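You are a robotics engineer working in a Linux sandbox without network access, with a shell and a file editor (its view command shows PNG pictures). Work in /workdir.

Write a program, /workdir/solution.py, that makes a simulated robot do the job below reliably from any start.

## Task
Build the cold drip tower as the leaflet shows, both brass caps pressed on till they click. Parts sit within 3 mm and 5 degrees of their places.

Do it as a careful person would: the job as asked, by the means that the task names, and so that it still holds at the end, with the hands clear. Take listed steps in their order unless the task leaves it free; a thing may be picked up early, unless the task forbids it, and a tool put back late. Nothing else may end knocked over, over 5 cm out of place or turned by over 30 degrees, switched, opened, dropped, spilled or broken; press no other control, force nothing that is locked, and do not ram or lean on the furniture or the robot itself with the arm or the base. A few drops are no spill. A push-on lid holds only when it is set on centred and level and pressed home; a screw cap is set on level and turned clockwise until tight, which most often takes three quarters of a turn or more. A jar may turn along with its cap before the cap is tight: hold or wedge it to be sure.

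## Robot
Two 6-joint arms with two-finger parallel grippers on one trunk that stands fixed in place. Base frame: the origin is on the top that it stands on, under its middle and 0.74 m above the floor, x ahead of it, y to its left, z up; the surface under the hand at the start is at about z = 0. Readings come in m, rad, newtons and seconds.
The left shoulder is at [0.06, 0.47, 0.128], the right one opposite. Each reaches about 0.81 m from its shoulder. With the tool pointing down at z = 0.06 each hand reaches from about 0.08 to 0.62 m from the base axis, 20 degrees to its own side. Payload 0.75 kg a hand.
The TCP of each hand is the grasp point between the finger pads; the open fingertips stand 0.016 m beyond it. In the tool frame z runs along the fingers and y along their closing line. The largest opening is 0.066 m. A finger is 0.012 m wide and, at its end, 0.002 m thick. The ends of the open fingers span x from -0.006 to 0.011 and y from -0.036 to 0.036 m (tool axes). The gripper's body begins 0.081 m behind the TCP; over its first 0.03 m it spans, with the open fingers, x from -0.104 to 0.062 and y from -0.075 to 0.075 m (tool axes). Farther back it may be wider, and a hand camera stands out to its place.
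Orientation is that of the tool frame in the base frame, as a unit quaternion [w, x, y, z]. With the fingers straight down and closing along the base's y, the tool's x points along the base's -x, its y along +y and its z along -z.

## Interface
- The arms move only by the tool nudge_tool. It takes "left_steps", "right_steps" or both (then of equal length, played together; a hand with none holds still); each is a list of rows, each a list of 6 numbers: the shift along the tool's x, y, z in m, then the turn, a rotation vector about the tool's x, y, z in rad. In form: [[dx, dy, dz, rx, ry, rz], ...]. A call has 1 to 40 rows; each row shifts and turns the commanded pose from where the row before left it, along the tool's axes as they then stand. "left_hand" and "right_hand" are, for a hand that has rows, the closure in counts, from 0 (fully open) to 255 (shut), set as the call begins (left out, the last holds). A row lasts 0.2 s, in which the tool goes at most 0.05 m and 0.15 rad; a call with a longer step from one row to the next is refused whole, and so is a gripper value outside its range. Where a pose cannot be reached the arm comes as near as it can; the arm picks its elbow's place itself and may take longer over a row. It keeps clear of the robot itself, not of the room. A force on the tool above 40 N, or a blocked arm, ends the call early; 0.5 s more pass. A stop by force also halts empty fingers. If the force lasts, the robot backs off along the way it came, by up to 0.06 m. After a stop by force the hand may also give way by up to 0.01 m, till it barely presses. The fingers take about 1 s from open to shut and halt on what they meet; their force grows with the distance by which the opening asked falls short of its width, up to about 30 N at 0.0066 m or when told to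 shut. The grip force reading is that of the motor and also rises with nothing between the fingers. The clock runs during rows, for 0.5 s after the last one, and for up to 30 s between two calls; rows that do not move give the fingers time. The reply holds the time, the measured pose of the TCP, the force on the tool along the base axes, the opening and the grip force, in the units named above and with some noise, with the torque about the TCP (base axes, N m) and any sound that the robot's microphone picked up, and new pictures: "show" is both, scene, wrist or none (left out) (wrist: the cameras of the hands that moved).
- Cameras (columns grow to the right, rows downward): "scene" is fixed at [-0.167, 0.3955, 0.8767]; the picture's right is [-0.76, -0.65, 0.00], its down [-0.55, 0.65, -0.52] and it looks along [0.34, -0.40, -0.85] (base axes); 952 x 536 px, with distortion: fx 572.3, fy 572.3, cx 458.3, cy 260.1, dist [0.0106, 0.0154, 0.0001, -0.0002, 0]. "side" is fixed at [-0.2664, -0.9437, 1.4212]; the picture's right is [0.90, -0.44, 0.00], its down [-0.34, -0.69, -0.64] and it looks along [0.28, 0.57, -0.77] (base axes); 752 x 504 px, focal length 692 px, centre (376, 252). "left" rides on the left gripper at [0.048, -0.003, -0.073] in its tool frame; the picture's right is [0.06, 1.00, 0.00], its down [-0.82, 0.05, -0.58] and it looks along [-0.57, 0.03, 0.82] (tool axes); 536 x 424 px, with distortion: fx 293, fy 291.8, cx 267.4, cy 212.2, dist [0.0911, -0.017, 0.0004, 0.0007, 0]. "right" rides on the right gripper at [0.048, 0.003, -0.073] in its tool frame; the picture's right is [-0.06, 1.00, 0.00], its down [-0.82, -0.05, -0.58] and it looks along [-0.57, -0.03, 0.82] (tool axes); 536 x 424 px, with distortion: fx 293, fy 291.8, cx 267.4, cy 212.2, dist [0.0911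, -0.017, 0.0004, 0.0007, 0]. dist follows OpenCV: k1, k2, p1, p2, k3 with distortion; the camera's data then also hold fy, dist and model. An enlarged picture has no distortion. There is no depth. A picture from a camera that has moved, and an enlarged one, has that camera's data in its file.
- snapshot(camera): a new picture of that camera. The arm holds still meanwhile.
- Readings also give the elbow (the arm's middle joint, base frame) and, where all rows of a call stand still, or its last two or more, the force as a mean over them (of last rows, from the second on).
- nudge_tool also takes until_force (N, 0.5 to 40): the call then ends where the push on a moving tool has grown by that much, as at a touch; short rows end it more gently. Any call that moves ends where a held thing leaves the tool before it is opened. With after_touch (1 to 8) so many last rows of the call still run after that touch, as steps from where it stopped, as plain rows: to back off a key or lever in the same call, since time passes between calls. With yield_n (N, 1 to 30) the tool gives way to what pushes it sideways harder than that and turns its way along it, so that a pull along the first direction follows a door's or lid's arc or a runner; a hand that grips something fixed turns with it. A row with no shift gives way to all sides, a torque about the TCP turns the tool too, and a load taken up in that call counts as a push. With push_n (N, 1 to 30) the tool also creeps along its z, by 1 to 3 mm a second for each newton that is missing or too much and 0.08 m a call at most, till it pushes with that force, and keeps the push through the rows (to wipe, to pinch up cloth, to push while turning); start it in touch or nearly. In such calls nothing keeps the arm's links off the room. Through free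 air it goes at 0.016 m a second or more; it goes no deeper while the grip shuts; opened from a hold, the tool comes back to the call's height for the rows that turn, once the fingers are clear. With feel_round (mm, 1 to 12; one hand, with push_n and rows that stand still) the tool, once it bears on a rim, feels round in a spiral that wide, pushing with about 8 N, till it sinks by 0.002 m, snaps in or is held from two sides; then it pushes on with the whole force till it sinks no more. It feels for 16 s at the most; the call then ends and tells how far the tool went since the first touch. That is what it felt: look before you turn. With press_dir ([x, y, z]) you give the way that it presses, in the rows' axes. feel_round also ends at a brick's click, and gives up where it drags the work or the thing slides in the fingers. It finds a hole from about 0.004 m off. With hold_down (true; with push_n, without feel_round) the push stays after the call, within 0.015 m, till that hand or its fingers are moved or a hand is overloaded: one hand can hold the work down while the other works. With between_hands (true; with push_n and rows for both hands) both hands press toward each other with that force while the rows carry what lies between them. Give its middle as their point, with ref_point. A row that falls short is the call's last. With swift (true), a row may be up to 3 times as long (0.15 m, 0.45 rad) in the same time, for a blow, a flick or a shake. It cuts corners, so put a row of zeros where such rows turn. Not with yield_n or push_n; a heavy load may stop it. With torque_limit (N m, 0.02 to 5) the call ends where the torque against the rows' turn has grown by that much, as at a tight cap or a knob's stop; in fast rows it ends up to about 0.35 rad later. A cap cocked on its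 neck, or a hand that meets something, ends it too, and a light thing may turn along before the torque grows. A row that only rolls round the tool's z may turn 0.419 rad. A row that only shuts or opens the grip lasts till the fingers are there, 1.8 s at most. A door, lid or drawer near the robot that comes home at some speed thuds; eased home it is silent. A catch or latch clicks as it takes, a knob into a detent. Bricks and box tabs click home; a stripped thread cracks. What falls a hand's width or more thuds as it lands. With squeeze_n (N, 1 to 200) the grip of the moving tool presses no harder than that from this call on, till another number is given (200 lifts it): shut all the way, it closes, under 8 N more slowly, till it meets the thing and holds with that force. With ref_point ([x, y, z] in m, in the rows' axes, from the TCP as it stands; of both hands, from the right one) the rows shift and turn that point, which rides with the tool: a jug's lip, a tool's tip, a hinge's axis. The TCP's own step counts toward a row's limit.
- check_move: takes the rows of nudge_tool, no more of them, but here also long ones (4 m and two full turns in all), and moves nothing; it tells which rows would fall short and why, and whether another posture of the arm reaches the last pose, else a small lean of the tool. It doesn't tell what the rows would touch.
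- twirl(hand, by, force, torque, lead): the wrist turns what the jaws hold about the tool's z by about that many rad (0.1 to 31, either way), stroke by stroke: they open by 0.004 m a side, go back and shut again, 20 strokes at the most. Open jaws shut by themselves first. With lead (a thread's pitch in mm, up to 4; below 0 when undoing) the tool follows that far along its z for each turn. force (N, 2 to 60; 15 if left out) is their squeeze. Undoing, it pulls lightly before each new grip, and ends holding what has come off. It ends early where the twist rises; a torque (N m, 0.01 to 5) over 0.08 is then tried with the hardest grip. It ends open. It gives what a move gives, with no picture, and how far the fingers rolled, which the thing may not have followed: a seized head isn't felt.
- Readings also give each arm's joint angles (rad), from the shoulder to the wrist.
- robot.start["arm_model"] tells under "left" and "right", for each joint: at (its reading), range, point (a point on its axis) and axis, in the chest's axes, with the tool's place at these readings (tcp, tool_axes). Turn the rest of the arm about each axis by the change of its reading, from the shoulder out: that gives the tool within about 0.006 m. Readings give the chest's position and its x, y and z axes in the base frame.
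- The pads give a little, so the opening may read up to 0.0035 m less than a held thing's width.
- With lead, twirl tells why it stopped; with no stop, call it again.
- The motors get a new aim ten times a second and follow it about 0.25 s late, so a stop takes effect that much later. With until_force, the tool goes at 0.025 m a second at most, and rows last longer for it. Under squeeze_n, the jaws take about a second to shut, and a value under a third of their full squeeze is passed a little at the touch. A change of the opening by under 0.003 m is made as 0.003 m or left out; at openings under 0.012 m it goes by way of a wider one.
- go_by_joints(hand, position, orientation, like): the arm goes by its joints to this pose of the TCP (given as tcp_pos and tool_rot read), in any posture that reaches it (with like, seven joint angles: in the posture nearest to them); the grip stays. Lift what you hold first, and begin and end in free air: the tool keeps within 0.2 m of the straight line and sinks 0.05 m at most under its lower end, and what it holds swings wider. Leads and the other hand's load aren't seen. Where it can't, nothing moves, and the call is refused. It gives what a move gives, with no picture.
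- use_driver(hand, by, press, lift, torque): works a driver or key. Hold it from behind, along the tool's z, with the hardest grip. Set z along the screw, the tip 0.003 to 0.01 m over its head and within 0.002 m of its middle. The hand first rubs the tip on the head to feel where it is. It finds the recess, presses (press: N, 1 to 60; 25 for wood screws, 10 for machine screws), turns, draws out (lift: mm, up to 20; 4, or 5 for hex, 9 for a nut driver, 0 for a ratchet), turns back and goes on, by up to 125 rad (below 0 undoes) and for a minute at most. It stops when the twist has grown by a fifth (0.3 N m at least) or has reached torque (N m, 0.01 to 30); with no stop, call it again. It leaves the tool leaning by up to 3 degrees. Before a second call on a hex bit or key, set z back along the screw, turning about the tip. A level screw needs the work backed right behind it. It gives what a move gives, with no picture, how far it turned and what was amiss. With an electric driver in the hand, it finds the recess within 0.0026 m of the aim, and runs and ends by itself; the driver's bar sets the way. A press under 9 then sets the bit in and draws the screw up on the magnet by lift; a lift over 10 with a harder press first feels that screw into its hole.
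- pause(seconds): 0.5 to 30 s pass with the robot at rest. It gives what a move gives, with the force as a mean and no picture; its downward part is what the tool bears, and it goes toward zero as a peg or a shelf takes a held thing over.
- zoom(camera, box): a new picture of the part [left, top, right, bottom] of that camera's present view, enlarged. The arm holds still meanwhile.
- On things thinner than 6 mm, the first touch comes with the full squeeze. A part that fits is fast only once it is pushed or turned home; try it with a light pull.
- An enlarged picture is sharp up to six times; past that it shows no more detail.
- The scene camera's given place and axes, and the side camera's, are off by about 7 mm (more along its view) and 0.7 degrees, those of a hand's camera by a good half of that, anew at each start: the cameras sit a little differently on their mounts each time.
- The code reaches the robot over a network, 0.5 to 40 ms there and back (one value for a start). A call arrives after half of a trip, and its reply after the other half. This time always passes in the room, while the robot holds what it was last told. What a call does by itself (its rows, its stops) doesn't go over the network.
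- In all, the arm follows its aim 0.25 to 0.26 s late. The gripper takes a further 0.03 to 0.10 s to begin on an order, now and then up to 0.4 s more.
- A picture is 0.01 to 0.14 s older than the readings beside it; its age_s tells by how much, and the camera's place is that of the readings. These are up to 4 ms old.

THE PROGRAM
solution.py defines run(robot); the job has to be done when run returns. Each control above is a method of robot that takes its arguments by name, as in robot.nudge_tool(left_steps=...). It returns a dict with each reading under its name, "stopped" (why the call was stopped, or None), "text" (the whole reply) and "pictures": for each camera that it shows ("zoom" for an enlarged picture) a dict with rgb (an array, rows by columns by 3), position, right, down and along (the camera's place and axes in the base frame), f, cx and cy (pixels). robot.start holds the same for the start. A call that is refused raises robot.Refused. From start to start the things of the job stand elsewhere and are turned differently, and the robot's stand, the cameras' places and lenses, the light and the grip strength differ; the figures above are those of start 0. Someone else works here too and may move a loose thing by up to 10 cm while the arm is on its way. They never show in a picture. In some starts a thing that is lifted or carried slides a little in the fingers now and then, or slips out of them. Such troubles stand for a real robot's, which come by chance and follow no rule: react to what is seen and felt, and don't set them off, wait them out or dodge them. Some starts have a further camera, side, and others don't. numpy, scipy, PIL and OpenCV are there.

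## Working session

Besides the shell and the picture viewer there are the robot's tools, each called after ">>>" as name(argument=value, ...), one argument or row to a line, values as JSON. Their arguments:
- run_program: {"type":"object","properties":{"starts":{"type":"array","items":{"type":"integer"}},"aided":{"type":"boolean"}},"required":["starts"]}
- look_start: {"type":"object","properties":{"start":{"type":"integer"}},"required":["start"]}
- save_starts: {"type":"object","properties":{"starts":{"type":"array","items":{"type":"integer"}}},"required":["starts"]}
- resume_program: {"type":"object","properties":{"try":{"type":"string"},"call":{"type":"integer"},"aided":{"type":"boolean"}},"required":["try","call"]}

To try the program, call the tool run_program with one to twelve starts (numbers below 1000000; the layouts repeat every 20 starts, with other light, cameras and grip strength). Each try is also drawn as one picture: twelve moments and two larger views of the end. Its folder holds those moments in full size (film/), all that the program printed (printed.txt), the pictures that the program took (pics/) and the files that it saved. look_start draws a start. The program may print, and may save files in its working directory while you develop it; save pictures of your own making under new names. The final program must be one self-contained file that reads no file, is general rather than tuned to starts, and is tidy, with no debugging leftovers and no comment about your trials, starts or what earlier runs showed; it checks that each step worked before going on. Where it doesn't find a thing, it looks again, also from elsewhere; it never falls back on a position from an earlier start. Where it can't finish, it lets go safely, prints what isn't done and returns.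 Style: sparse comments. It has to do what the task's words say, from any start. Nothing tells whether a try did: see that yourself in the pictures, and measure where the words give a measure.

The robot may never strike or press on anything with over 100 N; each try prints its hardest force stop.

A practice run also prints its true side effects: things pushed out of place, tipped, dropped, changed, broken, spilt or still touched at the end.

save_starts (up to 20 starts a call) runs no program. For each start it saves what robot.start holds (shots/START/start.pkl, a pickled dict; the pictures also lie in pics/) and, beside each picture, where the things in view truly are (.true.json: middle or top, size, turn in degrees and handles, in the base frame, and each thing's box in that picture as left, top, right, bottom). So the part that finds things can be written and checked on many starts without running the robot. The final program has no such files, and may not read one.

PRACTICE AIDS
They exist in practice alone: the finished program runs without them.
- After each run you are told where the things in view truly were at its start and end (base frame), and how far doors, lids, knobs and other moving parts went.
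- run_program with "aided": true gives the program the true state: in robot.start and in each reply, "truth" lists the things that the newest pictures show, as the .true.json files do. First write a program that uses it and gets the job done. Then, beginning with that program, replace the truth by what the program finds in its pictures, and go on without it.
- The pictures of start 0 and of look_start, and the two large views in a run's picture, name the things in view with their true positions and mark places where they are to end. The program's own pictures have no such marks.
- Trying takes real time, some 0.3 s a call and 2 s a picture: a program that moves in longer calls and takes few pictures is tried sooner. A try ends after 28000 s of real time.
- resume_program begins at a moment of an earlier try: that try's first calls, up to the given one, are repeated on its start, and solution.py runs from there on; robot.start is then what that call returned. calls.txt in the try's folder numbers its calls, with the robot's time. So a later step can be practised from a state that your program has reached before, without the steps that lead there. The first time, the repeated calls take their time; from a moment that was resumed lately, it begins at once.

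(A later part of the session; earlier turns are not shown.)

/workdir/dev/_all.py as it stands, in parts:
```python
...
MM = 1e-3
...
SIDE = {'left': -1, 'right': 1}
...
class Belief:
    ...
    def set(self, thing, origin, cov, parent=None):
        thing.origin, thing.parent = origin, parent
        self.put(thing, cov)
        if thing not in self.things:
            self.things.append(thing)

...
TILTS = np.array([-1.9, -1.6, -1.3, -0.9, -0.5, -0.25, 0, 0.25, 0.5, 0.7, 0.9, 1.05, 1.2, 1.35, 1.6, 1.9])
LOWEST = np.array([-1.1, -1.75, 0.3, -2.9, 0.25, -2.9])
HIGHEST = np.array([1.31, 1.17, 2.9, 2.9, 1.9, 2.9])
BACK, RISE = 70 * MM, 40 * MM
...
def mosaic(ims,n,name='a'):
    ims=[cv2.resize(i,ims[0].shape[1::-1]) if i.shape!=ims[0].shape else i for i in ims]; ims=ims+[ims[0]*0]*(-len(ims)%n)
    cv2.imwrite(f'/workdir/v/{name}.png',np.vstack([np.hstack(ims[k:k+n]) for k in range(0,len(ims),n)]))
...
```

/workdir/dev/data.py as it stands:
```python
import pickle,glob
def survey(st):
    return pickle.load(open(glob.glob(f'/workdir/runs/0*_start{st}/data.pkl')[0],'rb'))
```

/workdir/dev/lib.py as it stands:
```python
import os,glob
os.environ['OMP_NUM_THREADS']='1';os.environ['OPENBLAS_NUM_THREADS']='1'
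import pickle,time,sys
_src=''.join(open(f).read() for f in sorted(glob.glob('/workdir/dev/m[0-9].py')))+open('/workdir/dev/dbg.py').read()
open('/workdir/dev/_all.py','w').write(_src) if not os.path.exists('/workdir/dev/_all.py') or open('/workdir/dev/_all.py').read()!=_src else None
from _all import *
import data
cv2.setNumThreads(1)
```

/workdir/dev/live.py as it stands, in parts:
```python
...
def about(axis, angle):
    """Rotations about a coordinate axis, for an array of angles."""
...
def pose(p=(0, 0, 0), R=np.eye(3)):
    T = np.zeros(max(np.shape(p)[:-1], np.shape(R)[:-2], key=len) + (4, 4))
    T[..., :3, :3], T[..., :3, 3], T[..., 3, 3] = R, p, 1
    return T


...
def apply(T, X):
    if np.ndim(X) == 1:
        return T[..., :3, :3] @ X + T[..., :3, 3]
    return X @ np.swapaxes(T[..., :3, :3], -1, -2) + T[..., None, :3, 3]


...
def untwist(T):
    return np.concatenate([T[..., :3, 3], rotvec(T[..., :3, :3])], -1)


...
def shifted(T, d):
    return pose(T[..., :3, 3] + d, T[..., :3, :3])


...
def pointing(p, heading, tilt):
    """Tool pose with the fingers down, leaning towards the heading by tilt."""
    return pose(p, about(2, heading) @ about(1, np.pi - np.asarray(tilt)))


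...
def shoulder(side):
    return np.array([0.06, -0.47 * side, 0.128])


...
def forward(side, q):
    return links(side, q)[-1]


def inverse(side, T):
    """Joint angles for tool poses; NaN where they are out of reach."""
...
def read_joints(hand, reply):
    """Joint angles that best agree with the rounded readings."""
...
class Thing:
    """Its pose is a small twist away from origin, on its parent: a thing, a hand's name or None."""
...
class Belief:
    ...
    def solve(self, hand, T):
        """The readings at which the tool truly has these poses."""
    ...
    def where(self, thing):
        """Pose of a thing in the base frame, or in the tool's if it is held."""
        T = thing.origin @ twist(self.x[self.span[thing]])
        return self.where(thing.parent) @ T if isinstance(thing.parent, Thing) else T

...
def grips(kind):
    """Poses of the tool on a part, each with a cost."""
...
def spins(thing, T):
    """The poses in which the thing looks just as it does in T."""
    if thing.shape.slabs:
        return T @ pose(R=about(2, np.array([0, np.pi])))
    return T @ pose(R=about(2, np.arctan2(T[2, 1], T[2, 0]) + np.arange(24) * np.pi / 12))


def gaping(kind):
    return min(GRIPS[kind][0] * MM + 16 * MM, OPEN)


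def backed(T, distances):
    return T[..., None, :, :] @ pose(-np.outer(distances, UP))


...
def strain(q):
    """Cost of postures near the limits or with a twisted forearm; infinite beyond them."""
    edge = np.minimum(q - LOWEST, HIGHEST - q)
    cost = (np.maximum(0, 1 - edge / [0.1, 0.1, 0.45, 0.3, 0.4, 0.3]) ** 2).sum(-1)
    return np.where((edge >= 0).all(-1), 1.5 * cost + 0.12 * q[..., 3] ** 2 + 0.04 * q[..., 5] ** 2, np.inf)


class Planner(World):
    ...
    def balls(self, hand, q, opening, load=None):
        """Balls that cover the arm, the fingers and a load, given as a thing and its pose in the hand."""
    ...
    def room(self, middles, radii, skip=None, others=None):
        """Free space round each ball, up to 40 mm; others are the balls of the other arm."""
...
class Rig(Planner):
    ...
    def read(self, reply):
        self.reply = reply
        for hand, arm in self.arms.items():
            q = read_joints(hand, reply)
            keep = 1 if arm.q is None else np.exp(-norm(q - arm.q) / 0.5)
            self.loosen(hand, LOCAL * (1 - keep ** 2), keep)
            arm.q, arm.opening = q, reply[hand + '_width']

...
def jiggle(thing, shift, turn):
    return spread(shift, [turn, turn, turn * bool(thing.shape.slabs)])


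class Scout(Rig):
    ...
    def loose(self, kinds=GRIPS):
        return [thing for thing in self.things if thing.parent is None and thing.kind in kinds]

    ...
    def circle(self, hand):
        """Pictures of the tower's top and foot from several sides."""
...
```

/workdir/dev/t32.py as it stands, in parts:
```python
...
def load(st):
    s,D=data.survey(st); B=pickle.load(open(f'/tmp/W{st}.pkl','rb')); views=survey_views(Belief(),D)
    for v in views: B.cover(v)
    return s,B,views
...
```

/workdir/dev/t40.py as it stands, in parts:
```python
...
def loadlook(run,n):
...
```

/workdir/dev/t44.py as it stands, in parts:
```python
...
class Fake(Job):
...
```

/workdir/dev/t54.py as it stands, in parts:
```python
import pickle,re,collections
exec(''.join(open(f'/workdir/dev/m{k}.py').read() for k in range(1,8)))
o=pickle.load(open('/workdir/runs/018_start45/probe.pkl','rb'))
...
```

```bash
cd /workdir/dev; cat > t71.py <<'E'
from t40 import *
from t44 import Fake
def world(run,n,state):
    B,_=loadlook(run,n); J=Fake(B); return J
def diag(J,t):
    G,extra=grips(t.kind); start=J.where(t); picks=spins(t,start)[:,None]@G
    print('thing',t.kind,(start[:3,3]*1e3).round(1),start[:3,2].round(2))
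    for hand in SIDE:
        T=backed(picks,[0,BACK/4,BACK/2,BACK]); q=J.solve(hand,T); st=strain(q).max(-1); ok=np.isfinite(st)
        print(hand,'reach',ok.sum(),'of',ok.size, 'any ik',np.isfinite(q).all((-1,-2)).sum())
        if ok.any():
            for op in (gaping(t.kind),gaping(t.kind)-8*MM):
                d=J.room(*J.balls(hand,q[ok],op),t).min(-2); k=np.argsort(-d.min(-1))[:6]
                idx=np.argwhere(ok)
                for i in k: print('  op',round(op*1e3),idx[i],'tilt',TILTS[idx[i][1]//(len(G)//len(TILTS))],'d',round(d[i].min()*1e3,1),'ball',d[i].argmin(),'of',d.shape[1],'toolz',picks[tuple(idx[i])][:3,2].round(2),'y',picks[tuple(idx[i])][:3,1].round(2))
        else:
            fin=np.isfinite(q).all((-1,-2)); qq=q[fin]; v=np.maximum(LOWEST-qq,qq-HIGHEST).max(-2); k=np.argsort(v.max(-1))[:4]
            for i in k: print('  q',qq[i,0].round(2),v[i].round(2))
if __name__=='__main__':
    J=world('025_start91',117,12)
    for t in J.things: print(t.kind,(J.where(t)[:3,3]*1e3).round(1))
    J=world('025_start91',116,12)
    J0=world('025_start91',100,12)
    for t in J.loose(['cap']): diag(J,t)
    print(J.where([t for t in J.things if t.kind=='board'][0]))
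    J=world('025_start100',93,7)
    t=Thing('black lid'); J.set(t,pose([0.042,0.331,0]),jiggle(t,1,1)); diag(J,t)
E
python3 t71.py; python3 - <<'E'
import pickle
d=pickle.load(open('/workdir/shots/20/start.pkl','rb')) if __import__('os').path.exists('/workdir/shots/20/start.pkl') else None
print(d['arm_model']['left'])
E
```

```text
base [267.6 -14.4   0. ]
board [337.9 248.    0. ]
board [ 340.2 -280.7    0. ]
peg [367.4 279.   10. ]
peg [365.4 339.3  10. ]
peg [ 370.7 -310.3   10. ]
peg [ 370.7 -371.6   10. ]
ring [ 370.6 -240.7   10. ]
leaflet [569.6 -20.2 133.4]
deck [267.6 -14.6 103.8]
deck [268.3 -14.1 183.8]
blue lid [ 270.5 -330.3    9.7]
white lid [268.6 -15.1  67.9]
black lid [268.  -14.5 149.9]
dark post [237.1  50.6  20.1]
dark post [299.  -79.5  19.8]
glass [ 270.6 -220.2   10.4]
chamber [267.7 -14.7 102. ]
needle [ 332.4 -378.4   10.1]
pale post [237.1  51.  113.8]
pale post [298.7 -79.  114.2]
cap [237.1  51.1 194.6]
carafe [268.3 -15.   14.4]
plunger [267.3 -14.7 118.7]
[[ 1.   -0.04  0.    0.34]
 [ 0.04  1.    0.    0.25]
 [ 0.    0.    1.    0.  ]
 [ 0.    0.    0.    1.  ]]
thing black lid [ 42. 331.   0.] [0. 0. 1.]
left reach 35 of 384 any ik 384
  op 64 [21  3] tilt -0.9 d -18.2 ball 100 of 114 toolz [-0.55  0.55 -0.62] y [0.71 0.71 0.  ]
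  op 64 [10  9] tilt 0.7 d -21.9 ball 78 of 114 toolz [-0.56  0.32 -0.76] y [-0.5  -0.87  0.  ]
  op 64 [10  8] tilt 0.5 d -24.1 ball 73 of 114 toolz [-0.42  0.24 -0.88] y [-0.5  -0.87  0.  ]
  op 64 [22  4] tilt -0.5 d -24.4 ball 30 of 114 toolz [-0.42  0.24 -0.88] y [0.5  0.87 0.  ]
  op 64 [22  3] tilt -0.9 d -25.1 ball 100 of 114 toolz [-0.68  0.39 -0.62] y [0.5  0.87 0.  ]
  op 64 [23  3] tilt -0.9 d -26.2 ball 35 of 114 toolz [-0.76  0.2  -0.62] y [0.26 0.97 0.  ]
  op 56 [21  3] tilt -0.9 d -18.2 ball 100 of 114 toolz [-0.55  0.55 -0.62] y [0.71 0.71 0.  ]
  op 56 [10  9] tilt 0.7 d -18.9 ball 78 of 114 toolz [-0.56  0.32 -0.76] y [-0.5  -0.87  0.  ]
  op 56 [22  4] tilt -0.5 d -21.4 ball 30 of 114 toolz [-0.42  0.24 -0.88] y [0.5  0.87 0.  ]
  op 56 [10  8] tilt 0.5 d -23.4 ball 78 of 114 toolz [-0.42  0.24 -0.88] y [-0.5  -0.87  0.  ]
  op 56 [11  9] tilt 0.7 d -24.6 ball 78 of 114 toolz [-0.62  0.17 -0.76] y [-0.26 -0.97  0.  ]
  op 56 [22  3] tilt -0.9 d -25.1 ball 100 of 114 toolz [-0.68  0.39 -0.62] y [0.5  0.87 0.  ]
right reach 0 of 384 any ik 4
  q [ 1.58  1.32  0.52 -2.59  0.07  2.66] [ 0.27  0.15 -0.22  0.07  0.18  0.15]
  q [ 1.58  1.32  0.5  -1.13  0.04 -1.94] [ 0.27  0.15 -0.2   0.05  0.21 -0.96]
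  q [ 1.58  1.43  0.48 -2.97  0.38  3.04] [ 0.27  0.26 -0.18  0.1  -0.13  0.17]
  q [ 1.58  1.46  0.43 -2.96  0.37 -0.11] [ 0.27  0.29 -0.13  0.1  -0.12 -2.79]Traceback (most recent call last):
  File "<stdin>", line 3, in <module>
TypeError: 'NoneType' object is not subscriptable
```

```bash
cd /workdir/dev; cat > t72.py <<'E'
from t71 import *
J=world('025_start91',116,12)
t=Thing('cap'); 
B,_=loadlook('025_start91',117)
import re
for n in range(117,140):
    B,_=loadlook('025_start91',n); c=[x for x in B.things if x.kind=='cap' and x.parent is None]
    if c: print(n,B.where(c[0])[:3].round(3))
B,_=loadlook('025_start91',90); J=Fake(B)
for t in J.loose(['cap']): diag(J,t)
import glob
d=pickle.load(open(sorted(glob.glob('/workdir/shots/*/start.pkl'))[0],'rb'))
print(d['arm_model']['left'])
E
python3 t72.py; sed -n 225,240p ../runs/025_start91/log.txt | cut -c1-250; cat ../runs/025_start91/printed.txt | tail; ls ../runs/025_start91 | grep -v '^l[0-9]'
```

```text
{'at': [0.72676, 0.20124, 0.0, 1.34373, -0.00017, 1.6085, 0.72518], 'range': [[-3.05433, 3.05433], [-1.81514, 1.22173], [0.0, 0.0], [0.03491, 3.10669], [-3.05433, 3.05433], [-1.8326, 2.19911], [-3.05433, 3.05433]], 'point': [[0.06, 0.47, -0.048], [0.06, 0.47, 0.0], [0.06, 0.47, 0.0], [0.1484, 0.3914, 0.2821], [0.2979, 0.2586, 0.2872], [0.3726, 0.1921, 0.2898], [0.3717, 0.193, 0.1851]], 'axis': [[0.0, 0.0, -1.0], [0.6644, 0.7474, 0.0], [0.0, 0.0, 0.0], [0.6644, 0.7474, 0.0], [-0.7471, 0.6642, -0.0257], [0.6644, 0.7474, 0.0001], [0.0088, -0.008, 0.9999]], 'slides': [False, False, False, False, False, False, False], 'tcp': [0.3709, 0.1937, 0.0901], 'tool_axes': [[-1.0, 0.0007, 0.008], [0.0008, 1.0, 0.008], [-0.008, 0.008, -0.9999]]}
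  look 79 c365 t532  
  look 80 c367 t535  
  look 81 c369 t537  l:cap0.52
  look 82 c371 t540  l:darkpo0.23 l:cap0.44
  look 83 c373 t542  
  look 84 c375 t546  
  look 85 c377 t549  l:cap0.46
  look 86 c379 t551  l:cap0.35
  look 87 c381 t554  
  look 88 c383 t556  
    probe cap 0.06 ('[307.1 -86.5 187.0]', 26)
    find cap 0.79 ('[385.1 117.1 8.0]', 86)
 rescanned; missing [] [('blue lid', '[270.6 -329.9 9.8]', 1), ('glass', '[270.8 -220.2 10.6]', 0), ('needle', '[332.7 -378.3 10.6]', 0), ('cap', '[385.0 118.3 9.7]', 90)]
  TROUBLE there is no way to take it
    glide gap [0.8 1.3 0.1] [0.0 -0.0 -0.4] F [0.2 -0.6 -2.6] dq [-4.3 3.3 -3.5 -0.2 0.6 -10.8] q [-0.1 -0.3 1.8 -0.0 1.6 -1.7] cmd-q [-1.9 -23.7 -16.8 3.7 4.1 -6.2]
 RESCAN ['cap']
cap: there is no way to take it
cap: there is no way to take it
cap: there is no way to take it
cap: there is no way to take it
cap: there is no way to take it
cap: there is no way to take it
cap: there is no way to take it
cap: there is no way to take it
cap: there is no way to take it
Not in place: cap, glass, needle, blue lid
__pycache__
calls.txt
film
film.png
live.py
log.txt
pics
printed.txt
solution.py
state0.pkl
state1.pkl
state10.pkl
state11.pkl
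state12.pkl
state2.pkl
state3.pkl
state4.pkl
state5.pkl
state6.pkl
state7.pkl
state8.pkl
state9.pkl
```

```bash
cd /workdir/dev; cat > t72.py <<'E'
from t71 import *
J=world('025_start91',88,12)
t=Thing('cap'); ax=np.array([374-385,110-118.3,0]); ax/=norm(ax)
print(ax)
R=about(2,np.arctan2(ax[1],ax[0]))@about(1,np.pi/2)
J.set(t,pose([.385,.1183,.0097],R),jiggle(t,1,1)); diag(J,t)
for b in J.things:
    if b.kind=='board': print(apply(inv(J.where(b)),apply(J.where(t),t.shape.skin))[:,1].max()*1e3, b.shape.slabs)
E
python3 t72.py; grep -n "cap" /workdir/runs/025_start91/calls.txt | head -3; python3 - <<'E'
import cv2
im=cv2.imread('/workdir/runs/025_start91/l079.jpg'); print(im.shape)
E
```

```text
[-0.8 -0.6  0. ]
thing cap [385.  118.3   9.7] [-0.8 -0.6  0. ]
left reach 66 of 384 any ik 246
  op 36 [23  1] tilt -1.6 d -1.2 ball 2 of 114 toolz [-0.18  0.19 -0.97] y [-0.58  0.77  0.26]
  op 36 [11 14] tilt 1.6 d -1.2 ball 46 of 114 toolz [-0.18  0.19 -0.97] y [ 0.58 -0.77 -0.26]
  op 36 [23  0] tilt -1.9 d -1.5 ball 2 of 114 toolz [-0.41  0.   -0.91] y [-0.58  0.77  0.26]
  op 36 [11 15] tilt 1.9 d -1.6 ball 46 of 114 toolz [-0.41  0.   -0.91] y [ 0.58 -0.77 -0.26]
  op 36 [23  2] tilt -1.3 d -2.9 ball 45 of 114 toolz [ 0.06  0.36 -0.93] y [-0.58  0.77  0.26]
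  op 36 [12 14] tilt 1.6 d -4.0 ball 49 of 114 toolz [-0.02 -0.02 -1.  ] y [ 0.6 -0.8 -0. ]
  op 28 [23  2] tilt -1.3 d -2.0 ball 4 of 114 toolz [ 0.06  0.36 -0.93] y [-0.58  0.77  0.26]
  op 28 [23  1] tilt -1.6 d -2.3 ball 2 of 114 toolz [-0.18  0.19 -0.97] y [-0.58  0.77  0.26]
  op 28 [11 14] tilt 1.6 d -2.3 ball 46 of 114 toolz [-0.18  0.19 -0.97] y [ 0.58 -0.77 -0.26]
  op 28 [23  0] tilt -1.9 d -2.5 ball 2 of 114 toolz [-0.41  0.   -0.91] y [-0.58  0.77  0.26]
  op 28 [11 15] tilt 1.9 d -2.7 ball 46 of 114 toolz [-0.41  0.   -0.91] y [ 0.58 -0.77 -0.26]
  op 28 [12 15] tilt 1.9 d -3.5 ball 45 of 114 toolz [-0.26 -0.19 -0.95] y [ 0.6 -0.8 -0. ]
right reach 68 of 384 any ik 205
  op 36 [21  2] tilt -1.3 d -9.8 ball 45 of 114 toolz [-0.2   0.71 -0.68] y [-0.43  0.56  0.71]
  op 36 [ 8 13] tilt 1.35 d -15.1 ball 94 of 114 toolz [-0.33  0.81 -0.49] y [ 0.3  -0.4  -0.87]
  op 36 [20  2] tilt -1.3 d -15.2 ball 95 of 114 toolz [-0.29  0.83 -0.48] y [-0.3   0.4   0.87]
  op 36 [ 8 12] tilt 1.2 d -18.7 ball 94 of 114 toolz [-0.2   0.86 -0.47] y [ 0.3  -0.4  -0.87]
  op 36 [20  3] tilt -0.9 d -26.7 ball 95 of 114 toolz [ 0.09  0.92 -0.39] y [-0.3   0.4   0.87]
  op 36 [ 9 11] tilt 1.05 d -30.5 ball 100 of 114 toolz [ 0.03  0.79 -0.61] y [ 0.43 -0.56 -0.71]
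  op 28 [21  2] tilt -1.3 d -7.6 ball 107 of 114 toolz [-0.2   0.71 -0.68] y [-0.43  0.56  0.71]
  op 28 [ 8 13] tilt 1.35 d -15.1 ball 94 of 114 toolz [-0.33  0.81 -0.49] y [ 0.3  -0.4  -0.87]
  op 28 [20  2] tilt -1.3 d -15.2 ball 95 of 114 toolz [-0.29  0.83 -0.48] y [-0.3   0.4   0.87]
  op 28 [ 8 12] tilt 1.2 d -18.7 ball 94 of 114 toolz [-0.2   0.86 -0.47] y [ 0.3  -0.4  -0.87]
  op 28 [20  3] tilt -0.9 d -26.7 ball 95 of 114 toolz [ 0.09  0.92 -0.39] y [-0.3   0.4   0.87]
  op 28 [ 9 11] tilt 1.05 d -30.5 ball 100 of 114 toolz [ 0.03  0.79 -0.61] y [ 0.43 -0.56 -0.71]
-123.56872698532608 [(array([-0.13, -0.12,  0.  ]), array([0.13, 0.12, 0.01]))]
406.7882089986541 [(array([-0.13, -0.12,  0.  ]), array([0.13, 0.12, 0.01]))]
(636, 804, 3)
```

```bash
cd /workdir; python3 - <<'E'
import cv2,numpy as np
a=cv2.imread('start0/pics/000_side.png'); b=cv2.imread('start0/pics/000_scene.png')
print(a.shape,b.shape)
import glob
print(sorted(glob.glob('shots/*'))[:30])
print(sorted(glob.glob('runs/025_start100/film/*')))
a=cv2.resize(a,None,fx=1.5,fy=1.5,interpolation=cv2.INTER_CUBIC); b=cv2.resize(b,(a.shape[1],int(b.shape[0]*a.shape[1]/b.shape[1])),interpolation=cv2.INTER_CUBIC)
cv2.imwrite('v/a.png',np.vstack([a,b]))
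E
```

```text
(504, 752, 3) (536, 952, 3)
['shots/0', 'shots/1', 'shots/10', 'shots/11', 'shots/12', 'shots/13', 'shots/14', 'shots/15', 'shots/16', 'shots/17', 'shots/18', 'shots/19', 'shots/2', 'shots/3', 'shots/4', 'shots/5', 'shots/6', 'shots/7', 'shots/8', 'shots/9']
['runs/025_start100/film/00_0s.png', 'runs/025_start100/film/01_61s.png', 'runs/025_start100/film/02_97s.png', 'runs/025_start100/film/03_142s.png', 'runs/025_start100/film/04_205s.png', 'runs/025_start100/film/05_296s.png', 'runs/025_start100/film/06_461s.png', 'runs/025_start100/film/07_676s.png', 'runs/025_start100/film/08_896s.png', 'runs/025_start100/film/09_1085s.png', 'runs/025_start100/film/10_1272s.png', 'runs/025_start100/film/11_1474s.png']
```

View /workdir/v/a.png

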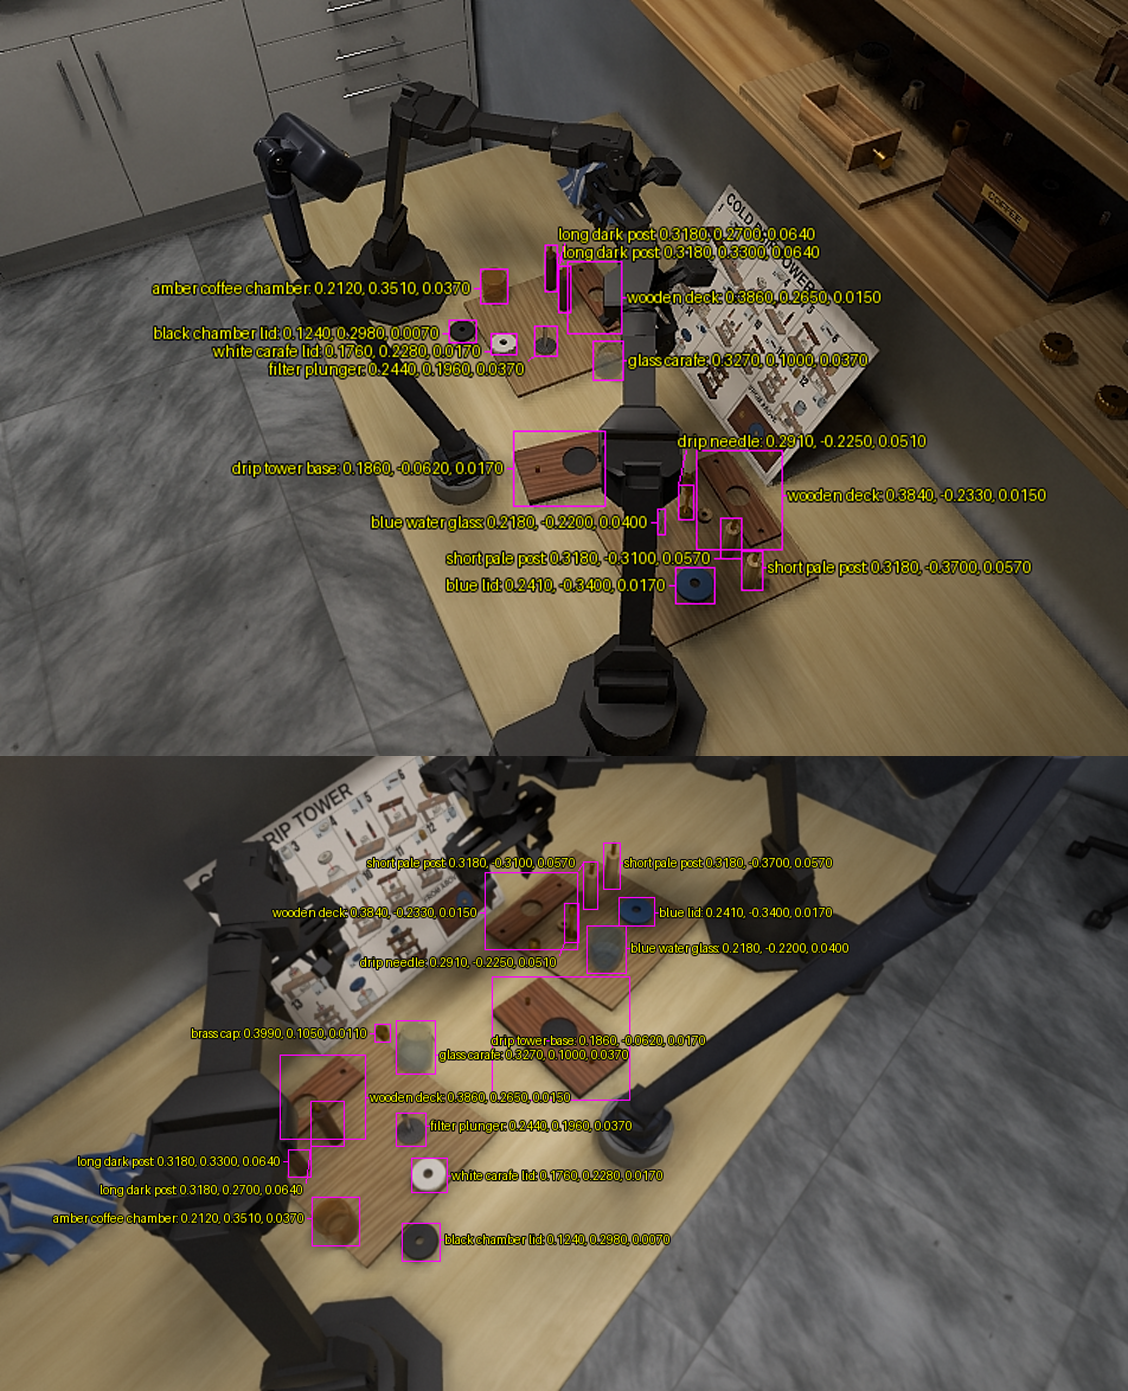

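```bash
cd /workdir/dev; cat > t73.py <<'E'
from lib import *
import json
ims=[]
for st,cam,side in ((0,'side',1),(0,'side',-1),(0,'scene',-1),(0,'scene',1),(3,'scene',-1),(5,'scene',1)):
    d=pickle.load(open(f'/workdir/shots/{st}/start.pkl','rb'))['pictures']
    if cam not in d: continue
    p=d[cam]; R=np.array([p['right'],p['down'],p['along']]); c=np.array(p['position'])
    def pr(X):
        Y=(X-c)@R.T; x=Y[:,:2]/Y[:,2:]
        if 'dist' in p: r2=(x**2).sum(1,keepdims=True); x=x*(1+p['dist'][0]*r2+p['dist'][1]*r2**2)
        return x*p['f']+[p['cx'],p['cy']]
    s=shoulder(side)*[1,1,0]; u=pr(s[None]+[0,0,.03])[0]; k=3.0 ; size=560
    M=np.array([[k,0,size/2-k*u[0]],[0,k,size/2-k*u[1]]])
    im=cv2.warpAffine(np.ascontiguousarray(p['rgb'][:,:,::-1]),M,(size,size),flags=cv2.INTER_CUBIC); im=(255*(im/255.)**0.5).astype(np.uint8)
    a=np.linspace(0,2*np.pi,60)
    for r,z,col in ((.114,0,(0,255,0)),(.065,.02,(0,0,255)),(.065,.08,(255,255,0))):
        for q in pr(s+np.c_[r*np.cos(a),r*np.sin(a),z+0*a])@M[:,:2].T+M[:,2]: cv2.circle(im,(int(q[0]),int(q[1])),1,col,-1)
    ims.append(im)
mosaic(ims,3)
E
python3 t73.py
```

```text
(no output)
```

View /workdir/v/a.png

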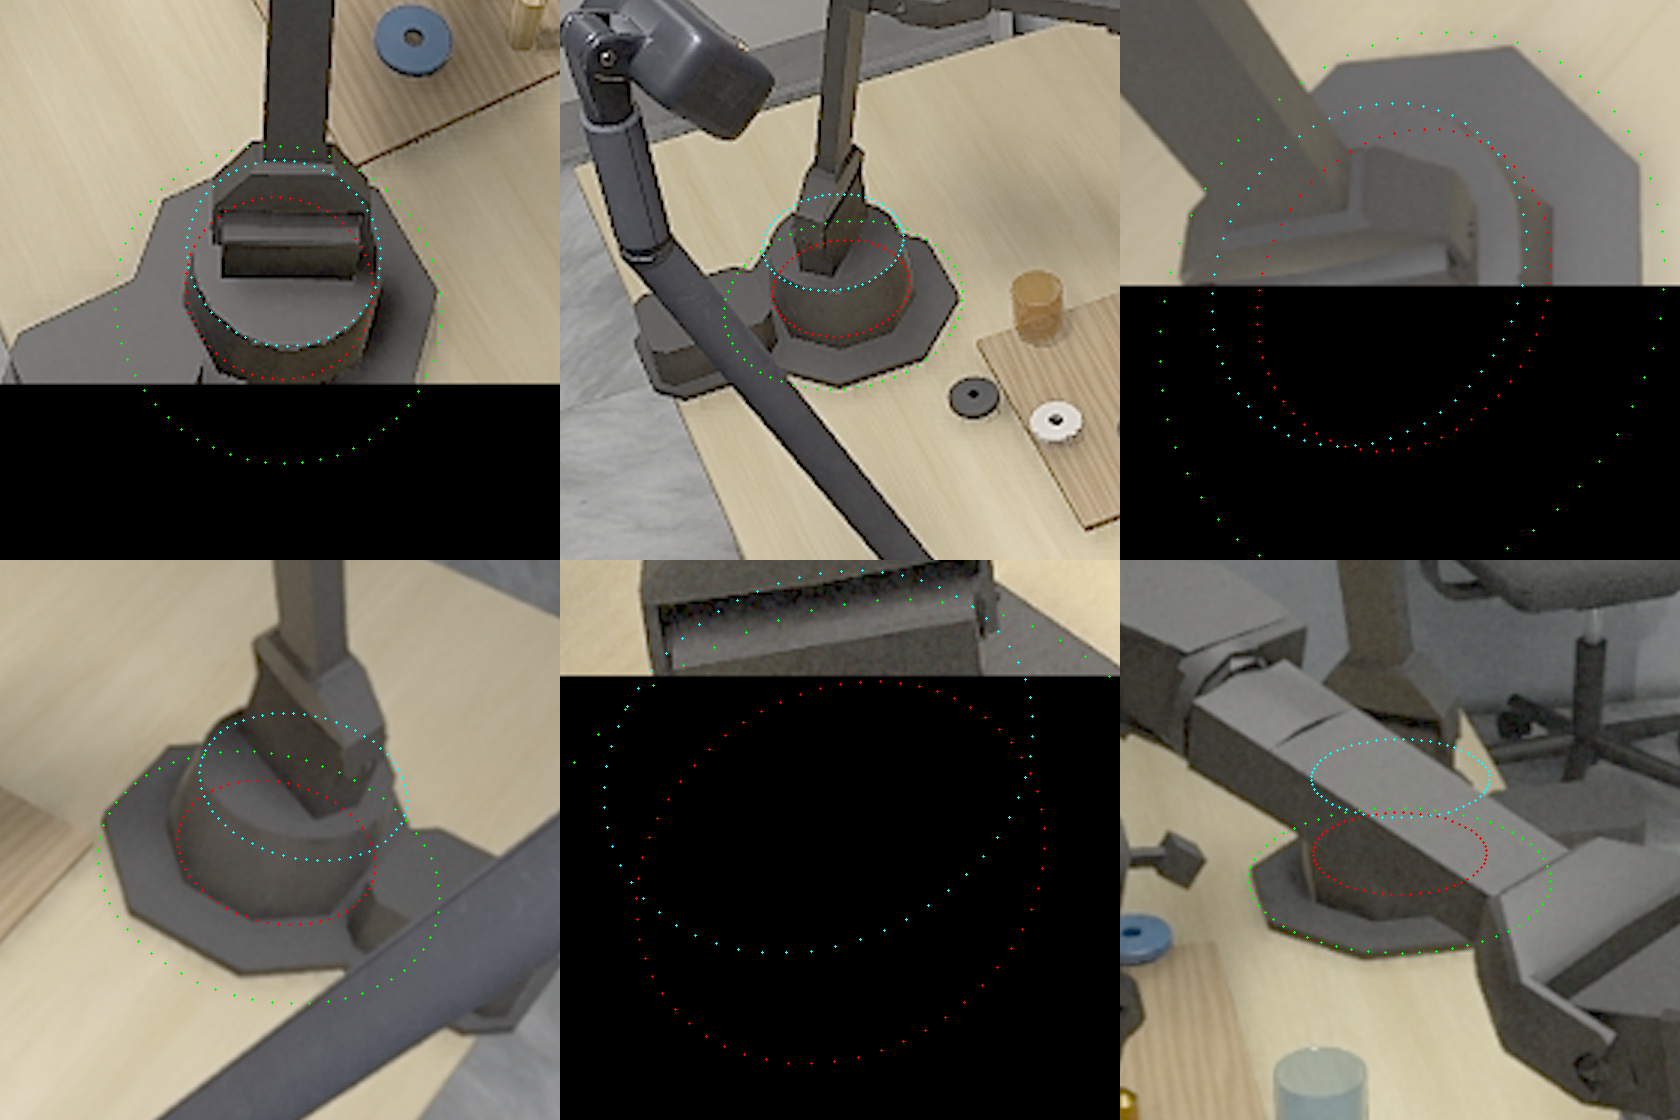

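```bash
cd /workdir; grep -rn "out of reach\|hand out" runs/0[12]*/log.txt | cut -c1-330 | head -20; cat > solution.py <<'E'
import sys
def run(robot):
    src=''.join(open(f'/workdir/dev/m{k}.py').read() for k in range(1,6)); g={}; exec(src,g); globals().update({k:v for k,v in g.items() if k!='run'})
    for hand in ('left','right'):
        side=SIDE[hand]; q0=read_joints(hand,robot.start)
        for head,r,z in [(1.2,.3,.1),(1.35,.3,.1),(1.5,.3,.1),(1.7,.3,.1),(1.9,.25,.1),(1.7,.2,.03),(1.7,.14,.03),(1.2,.14,.03),(.5,.14,.03),(.5,.16,.03),(.5,.18,.03),(.5,.12,.03),(-1.3,.25,.05),(-1.6,.25,.05)]:
          for roll in (0,np.pi):
            if hand=='right' and (roll or head<1.3): continue
            h=side*head; T=pointing(shoulder(side)*[1,1,0]+[r*np.cos(h),r*np.sin(h),z],h+roll*0.9,0)
            q=inverse(side,T); q1=inverse(side,shifted(T,UP*0.12))
            P=forward(side,np.r_[np.linspace(q0,q1,13),np.linspace(q1,q,5)[1:]])
            rows=untwist(inv(P[:-1])@P[1:]).tolist()
            try: t=robot.check_move(**{hand+'_steps':rows})['text']
            except robot.Refused as e: t='REF '+str(e)
            print(hand,head,r,z,round(roll),q.round(2),t[:330].replace('\n',' '))
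E
```

```text
runs/017_start45/log.txt:4:   !! 152 nudge_tool None ["left hand out of reach, approached as far as the arm can: row 1 (row 1: the arm would meet the robot's body; short by 0.004 m and 0.0 rad)"] [-0.646, -0.108, 0.0, 2.587, 0.623, 1.194, 0.532]
runs/017_start45/log.txt:5:  TROUBLE the move was cut short: out of reach
runs/017_start45/log.txt:9:   !! 160 nudge_tool None ["left hand out of reach, approached as far as the arm can: row 2 (row 2: the arm would meet the robot's body; short by 0.005 m and 0.0 rad)"] [-0.654, -0.113, 0.0, 2.588, 0.616, 1.194, 0.534]
runs/017_start45/log.txt:10:  TROUBLE the move was cut short: out of reach
runs/017_start45/log.txt:14:   !! 168 nudge_tool None ["left hand out of reach, approached as far as the arm can: row 2 (row 2: the arm would meet the robot's body; short by 0.005 m and 0.0 rad)"] [-0.651, -0.108, 0.0, 2.59, 0.618, 1.197, 0.524]
runs/017_start45/log.txt:15:  TROUBLE the move was cut short: out of reach
runs/017_start45/log.txt:19:   !! 176 nudge_tool None ["left hand out of reach, approached as far as the arm can: row 2 (row 2: the arm would meet the robot's body; short by 0.005 m and 0.0 rad)"] [-0.648, -0.106, 0.0, 2.585, 0.623, 1.196, 0.531]
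runs/017_start45/log.txt:20:  TROUBLE the move was cut short: out of reach
runs/017_start45/log.txt:24:   !! 184 nudge_tool None ["left hand out of reach, approached as far as the arm can: row 2 (row 2: the arm would meet the robot's body; short by 0.005 m and 0.0 rad)"] [-0.635, -0.115, 0.0, 2.592, 0.625, 1.187, 0.546]
runs/017_start45/log.txt:25:  TROUBLE the move was cut short: out of reach
runs/017_start45/log.txt:29:   !! 192 nudge_tool None ["left hand out of reach, approached as far as the arm can: row 2 (row 2: the arm would meet the robot's body; short by 0.005 m and 0.0 rad)"] [-0.642, -0.11, 0.0, 2.588, 0.62, 1.192, 0.538]
runs/017_start45/log.txt:30:  TROUBLE the move was cut short: out of reach
runs/017_start45/log.txt:34:   !! 200 nudge_tool None ["left hand out of reach, approached as far as the arm can: row 2 (row 2: the arm would meet the robot's body; short by 0.005 m and 0.0 rad)"] [-0.646, -0.112, 0.0, 2.587, 0.621, 1.196, 0.532]
runs/017_start45/log.txt:35:  TROUBLE the move was cut short: out of reach
runs/017_start45/log.txt:39:   !! 208 nudge_tool None ["left hand out of reach, approached as far as the arm can: row 2 (row 2: the arm would meet the robot's body; short by 0.005 m and 0.0 rad)"] [-0.653, -0.108, 0.0, 2.588, 0.616, 1.196, 0.538]
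runs/017_start45/log.txt:40:  TROUBLE the move was cut short: out of reach
runs/017_start45/log.txt:44:   !! 216 nudge_tool None ["left hand out of reach, approached as far as the arm can: row 2 (row 2: the arm would meet the robot's body; short by 0.006 m and 0.0 rad)"] [-0.654, -0.115, 0.0, 2.592, 0.621, 1.192, 0.534]
runs/017_start45/log.txt:45:  TROUBLE the move was cut short: out of reach
runs/017_start45/log.txt:49:   !! 224 nudge_tool None ["left hand out of reach, approached as far as the arm can: row 2 (row 2: the arm would meet the robot's body; short by 0.005 m and 0.0 rad)"] [-0.649, -0.108, 0.0, 2.587, 0.625, 1.194, 0.529]
runs/017_start45/log.txt:50:  TROUBLE the move was cut short: out of reach
```

>>> run_program(
  starts=[100],
)

```text
start 100: the program ran to its end; ended at 1 s after 34 calls; force stops 0; side effects: none; picture: runs/026_start100/film.png
truly, at the start (base frame, m): drip tower base middle [0.186, -0.062, 0.017], turned -9.0 degrees; long dark post middle [0.318, 0.33, 0.064], turned -90.0 degrees; short pale post middle [0.318, -0.31, 0.057], turned -90.0 degrees; wooden deck middle [0.386, 0.265, 0.015], turned -90.0 degrees; long dark post middle [0.318, 0.27, 0.064], turned -90.0 degrees; short pale post middle [0.318, -0.37, 0.057], turned -90.0 degrees; wooden deck middle [0.384, -0.233, 0.015], turned 88.0 degrees; glass carafe middle [0.327, 0.099, 0.037], turned 5.0 degrees; white carafe lid middle [0.176, 0.228, 0.017], turned 79.0 degrees; amber coffee chamber middle [0.212, 0.351, 0.037], turned 123.0 degrees; filter plunger middle [0.244, 0.196, 0.037], turned -97.0 degrees; black chamber lid middle [0.124, 0.298, 0.007], turned -166.0 degrees; blue water glass middle [0.218, -0.22, 0.04], turned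 -90.0 degrees; drip needle middle [0.291, -0.225, 0.051], turned -32.0 degrees; blue lid middle [0.241, -0.34, 0.017], turned -90.0 degrees; brass cap middle [0.399, 0.105, 0.011], turned 115.0 degrees
truly, at the end (base frame, m): drip tower base middle [0.186, -0.062, 0.017], turned -9.0 degrees; long dark post middle [0.318, 0.33, 0.064], turned -90.0 degrees; short pale post middle [0.318, -0.31, 0.057], turned -90.0 degrees; wooden deck middle [0.386, 0.265, 0.015], turned -90.0 degrees; long dark post middle [0.318, 0.27, 0.064], turned -90.0 degrees; short pale post middle [0.318, -0.37, 0.057], turned -90.0 degrees; wooden deck middle [0.384, -0.233, 0.015], turned 88.0 degrees; glass carafe middle [0.327, 0.099, 0.037], turned 5.0 degrees; white carafe lid middle [0.176, 0.228, 0.017], turned 79.0 degrees; amber coffee chamber middle [0.212, 0.351, 0.037], turned 123.0 degrees; filter plunger middle [0.244, 0.196, 0.037], turned -97.0 degrees; black chamber lid middle [0.124, 0.298, 0.007], turned -166.0 degrees; blue water glass middle [0.218, -0.22, 0.04], turned -90.0 degrees; drip needle middle [0.291, -0.225, 0.051], turned -32.0 degrees; blue lid middle [0.241, -0.34, 0.017], turned -90.0 degrees; brass cap middle [0.399, 0.105, 0.011], turned 115.0 degrees
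.    0.91  2.83] left hand would fall short: row 12, 13, 14, 15, 16 (row 12: the arm would meet the robot's body; short by 0.044 m and 0.314 rad; no clear posture reaches the last pose from here; it does with the tool turned by [0.14, 0.227, 0.0] rad about the base axes)
left -1.6 0.25 0.05 0 [-1.6  -0.15  2.38 -0.    0.91 -0.  ] left hand would fall short: row 10, 11, 12, 13, 14, 15, 16 (row 10: the arm would meet the robot's body; short by 0.016 m and 0.035 rad; no clear posture reaches the last pose from here)
left -1.6 0.25 0.05 3 [-1.6  -0.15  2.38  0.    0.91  2.83] left hand would fall short: row 10, 11, 12, 13, 14, 15, 16 (row 10: the arm would meet the robot's body; short by 0.016 m and 0.105 rad; no clear posture reaches the last pose from here)
right 1.35 0.3 0.1 0 [ 1.35 -0.09  2.12 -0.    1.11 -0.  ] right hand would fall short: row 12 (row 12: the arm would meet the robot's body; short by 0.007 m and 0.052 rad; no clear posture reaches the last pose from here; it does with the tool turned by [-0.14, 0.227, 0.0] rad about the base axes)
right 1.5 0.3 0.1 0 [ 1.5  -0.09  2.12 -0.    1.11 -0.  ] right hand would fall short: row 9, 10, 11, 12 (row 9: the arm would meet the robot's body; short by 0.006 m and 0.035 rad; no clear posture reaches the last pose from here; it does with the tool turned by [0.017, 0.262, 0.0] rad about the base axes)
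right 1.7 0.3 0.1 0 [ 1.7  -0.09  2.12 -0.    1.11 -0.  ] right hand would fall short: row 7, 8, 9, 10, 11, 12 (row 7: the arm would meet the robot's body; short by 0.014 m and 0.07 rad; no clear posture reaches the last pose from here)
right 1.9 0.25 0.1 0 [ 1.9  -0.26  2.29 -0.    1.11 -0.  ] right hand would fall short: row 6, 7, 8, 9, 10, 11, 12, 13, 14, 15, 16 (row 6: the arm would meet the robot's body; short by 0.026 m and 0.14 rad; no clear posture reaches the last pose from here)
right 1.7 0.2 0.03 0 [ 1.7  -0.26  2.58 -0.    0.83 -0.  ] right hand would fall short: row 7, 8, 9, 10, 11, 12 (row 7: the arm would meet the robot's body; short by 0.014 m and 0.07 rad; no clear posture reaches the last pose from here; it does with the tool turned by [-0.07, 0.524, 0.0] rad about the base axes)
right 1.7 0.14 0.03 0 [ 1.7  -0.5   2.76 -0.    0.89 -0.  ] right hand would fall short: row 7, 8, 9, 10, 11, 12 (row 7: the arm would meet the robot's body; short by 0.015 m and 0.07 rad; no clear posture reaches the last pose from here; it does with the tool turned by [-0.07, 0.524, 0.0] rad about the base axes)
```

```bash
cd /workdir; cut -c1-300 runs/026_start100/printed.txt | head -30
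```

```text
left 1.2 0.3 0.1 0 [ 1.2  -0.09  2.12 -0.    1.11 -0.  ] every row is in reach
left 1.2 0.3 0.1 3 [ 1.2  -0.1   2.12  0.    1.11  2.83] every row is in reach
left 1.35 0.3 0.1 0 [ 1.35 -0.09  2.12 -0.    1.11 -0.  ] left hand would fall short: row 12 (row 12: the arm would meet the robot's body; short by 0.006 m and 0.052 rad; no clear posture reaches the last pose from here; it does with the tool turned by [-0.052, 0.262, 0.0] rad about the base axes)
left 1.35 0.3 0.1 3 [ 1.35 -0.1   2.12  0.    1.11  2.83] left hand would fall short: row 12 (row 12: the arm would meet the robot's body; short by 0.005 m and 0.052 rad; no clear posture reaches the last pose from here; it does with the tool turned by [-0.262, 0.017, 0.0] rad about the base axes)
left 1.5 0.3 0.1 0 [ 1.5  -0.09  2.12 -0.    1.11 -0.  ] left hand would fall short: row 10, 11, 12 (row 10: the arm would meet the robot's body; short by 0.018 m and 0.122 rad; no clear posture reaches the last pose from here; it does with the tool turned by [-0.017, 0.262, 0.0] rad about the base 
left 1.5 0.3 0.1 3 [ 1.5  -0.1   2.12  0.    1.11  2.83] left hand would fall short: row 9, 10, 11, 12, 13 (row 9: the arm would meet the robot's body; short by 0.004 m and 0.017 rad; no clear posture reaches the last pose from here; it does with the tool turned by [-0.14, 0.227, 0.0] rad about the 
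left 1.7 0.3 0.1 0 [ 1.7  -0.09  2.12 -0.    1.11 -0.  ] left hand would fall short: row 7, 8, 9, 10, 11, 12 (row 7: the arm would meet the robot's body; short by 0.007 m and 0.035 rad; no clear posture reaches the last pose from here)
left 1.7 0.3 0.1 3 [ 1.7  -0.1   2.12  0.    1.11  2.83] left hand would fall short: row 7, 8, 9, 10, 11, 12, 13 (row 7: the arm would meet the robot's body; short by 0.008 m and 0.035 rad; no clear posture reaches the last pose from here)
left 1.9 0.25 0.1 0 [ 1.9  -0.26  2.29 -0.    1.11 -0.  ] left hand would fall short: row 6, 7, 8, 9, 10, 11, 12, 13, 14, 15, 16 (row 6: the arm would meet the robot's body; short by 0.018 m and 0.087 rad; no clear posture reaches the last pose from here)
left 1.9 0.25 0.1 3 [ 1.9  -0.26  2.29  0.    1.11  2.83] left hand would fall short: row 6, 7, 8, 9, 10, 11, 12, 13 (row 6: the arm would meet the robot's body; short by 0.017 m and 0.052 rad; no clear posture reaches the last pose from here)
left 1.7 0.2 0.03 0 [ 1.7  -0.26  2.58 -0.    0.83 -0.  ] left hand would fall short: row 7, 8, 9, 10, 11, 12 (row 7: the arm would meet the robot's body; short by 0.008 m and 0.035 rad; no clear posture reaches the last pose from here; it does with the tool turned by [0.07, 0.524, 0.0] rad about th
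left 1.7 0.2 0.03 3 [ 1.7  -0.26  2.58  0.    0.82  2.83] left hand would fall short: row 7, 8, 9, 10, 11, 12, 13, 14 (row 7: the arm would meet the robot's body; short by 0.008 m and 0.035 rad; no clear posture reaches the last pose from here; it does with the tool turned by [0.227, 0.471, 0.0] rad
left 1.7 0.14 0.03 0 [ 1.7  -0.5   2.76 -0.    0.89 -0.  ] left hand would fall short: row 7, 8, 9, 10, 11, 12 (row 7: the arm would meet the robot's body; short by 0.01 m and 0.052 rad; no clear posture reaches the last pose from here; it does with the tool turned by [0.07, 0.524, 0.0] rad about th
left 1.7 0.14 0.03 3 [ 1.7  -0.5   2.76  0.    0.88  2.83] left hand would fall short: row 7, 8, 9, 10, 13 (row 7: the arm would meet the robot's body; short by 0.01 m and 0.035 rad; no clear posture reaches the last pose from here)
left 1.2 0.14 0.03 0 [ 1.2  -0.5   2.76 -0.    0.89 -0.  ] every row is in reach
left 1.2 0.14 0.03 3 [ 1.2  -0.5   2.76  0.    0.88  2.83] left hand would fall short: row 16 (row 16: the arm would meet the robot's body; short by 0.007 m and 0.0 rad; no clear posture reaches the last pose from here; it does with the tool turned by [-0.017, 0.262, 0.0] rad about the base axes)
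left 0.5 0.14 0.03 0 [ 0.5  -0.5   2.76 -0.    0.89 -0.  ] every row is in reach
left 0.5 0.14 0.03 3 [ 0.5  -0.5   2.76  0.    0.88  2.83] left hand would fall short: row 16 (row 16: the arm would meet the robot's body; short by 0.012 m and 0.0 rad; no clear posture reaches the last pose from here; it does with the tool turned by [0.0, 0.262, 0.0] rad about the base axes)
left 0.5 0.16 0.03 0 [ 0.5  -0.41  2.7  -0.    0.86 -0.  ] every row is in reach
left 0.5 0.16 0.03 3 [ 0.5  -0.42  2.7   0.    0.85  2.83] every row is in reach
left 0.5 0.18 0.03 0 [ 0.5  -0.34  2.64 -0.    0.84 -0.  ] every row is in reach
left 0.5 0.18 0.03 3 [ 0.5  -0.34  2.64  0.    0.84  2.83] every row is in reach
left 0.5 0.12 0.03 0 [ 0.5  -0.6   2.81 -0.    0.93 -0.  ] left hand would fall short: row 16 (row 16: the arm would meet the robot's body; short by 0.021 m and 0.0 rad; no clear posture reaches the last pose from here; it does with the tool turned by [0.122, 0.227, 0.0] rad about the base axes)
left 0.5 0.12 0.03 3 [ 0.5  -0.6   2.81  0.    0.93  2.83] left hand would fall short: row 15, 16 (row 15: the arm would meet the robot's body; short by 0.019 m and 0.0 rad; no clear posture reaches the last pose from here)
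left -1.3 0.25 0.05 0 [-1.3  -0.15  2.38 -0.    0.91 -0.  ] left hand would fall short: row 12, 13, 14, 15, 16 (row 12: the arm would meet the robot's body; short by 0.047 m and 0.105 rad; no clear posture reaches the last pose from here; it does with the tool turned by [0.07, 0.244, 0.0] rad about 
left -1.3 0.25 0.05 3 [-1.3  -0.15  2.38  0.    0.91  2.83] left hand would fall short: row 12, 13, 14, 15, 16 (row 12: the arm would meet the robot's body; short by 0.044 m and 0.314 rad; no clear posture reaches the last pose from here; it does with the tool turned by [0.14, 0.227, 0.0] rad about 
left -1.6 0.25 0.05 0 [-1.6  -0.15  2.38 -0.    0.91 -0.  ] left hand would fall short: row 10, 11, 12, 13, 14, 15, 16 (row 10: the arm would meet the robot's body; short by 0.016 m and 0.035 rad; no clear posture reaches the last pose from here)
left -1.6 0.25 0.05 3 [-1.6  -0.15  2.38  0.    0.91  2.83] left hand would fall short: row 10, 11, 12, 13, 14, 15, 16 (row 10: the arm would meet the robot's body; short by 0.016 m and 0.105 rad; no clear posture reaches the last pose from here)
right 1.35 0.3 0.1 0 [ 1.35 -0.09  2.12 -0.    1.11 -0.  ] right hand would fall short: row 12 (row 12: the arm would meet the robot's body; short by 0.007 m and 0.052 rad; no clear posture reaches the last pose from here; it does with the tool turned by [-0.14, 0.227, 0.0] rad about the base axes)
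right 1.5 0.3 0.1 0 [ 1.5  -0.09  2.12 -0.    1.11 -0.  ] right hand would fall short: row 9, 10, 11, 12 (row 9: the arm would meet the robot's body; short by 0.006 m and 0.035 rad; no clear posture reaches the last pose from here; it does with the tool turned by [0.017, 0.262, 0.0] rad about the ba
```

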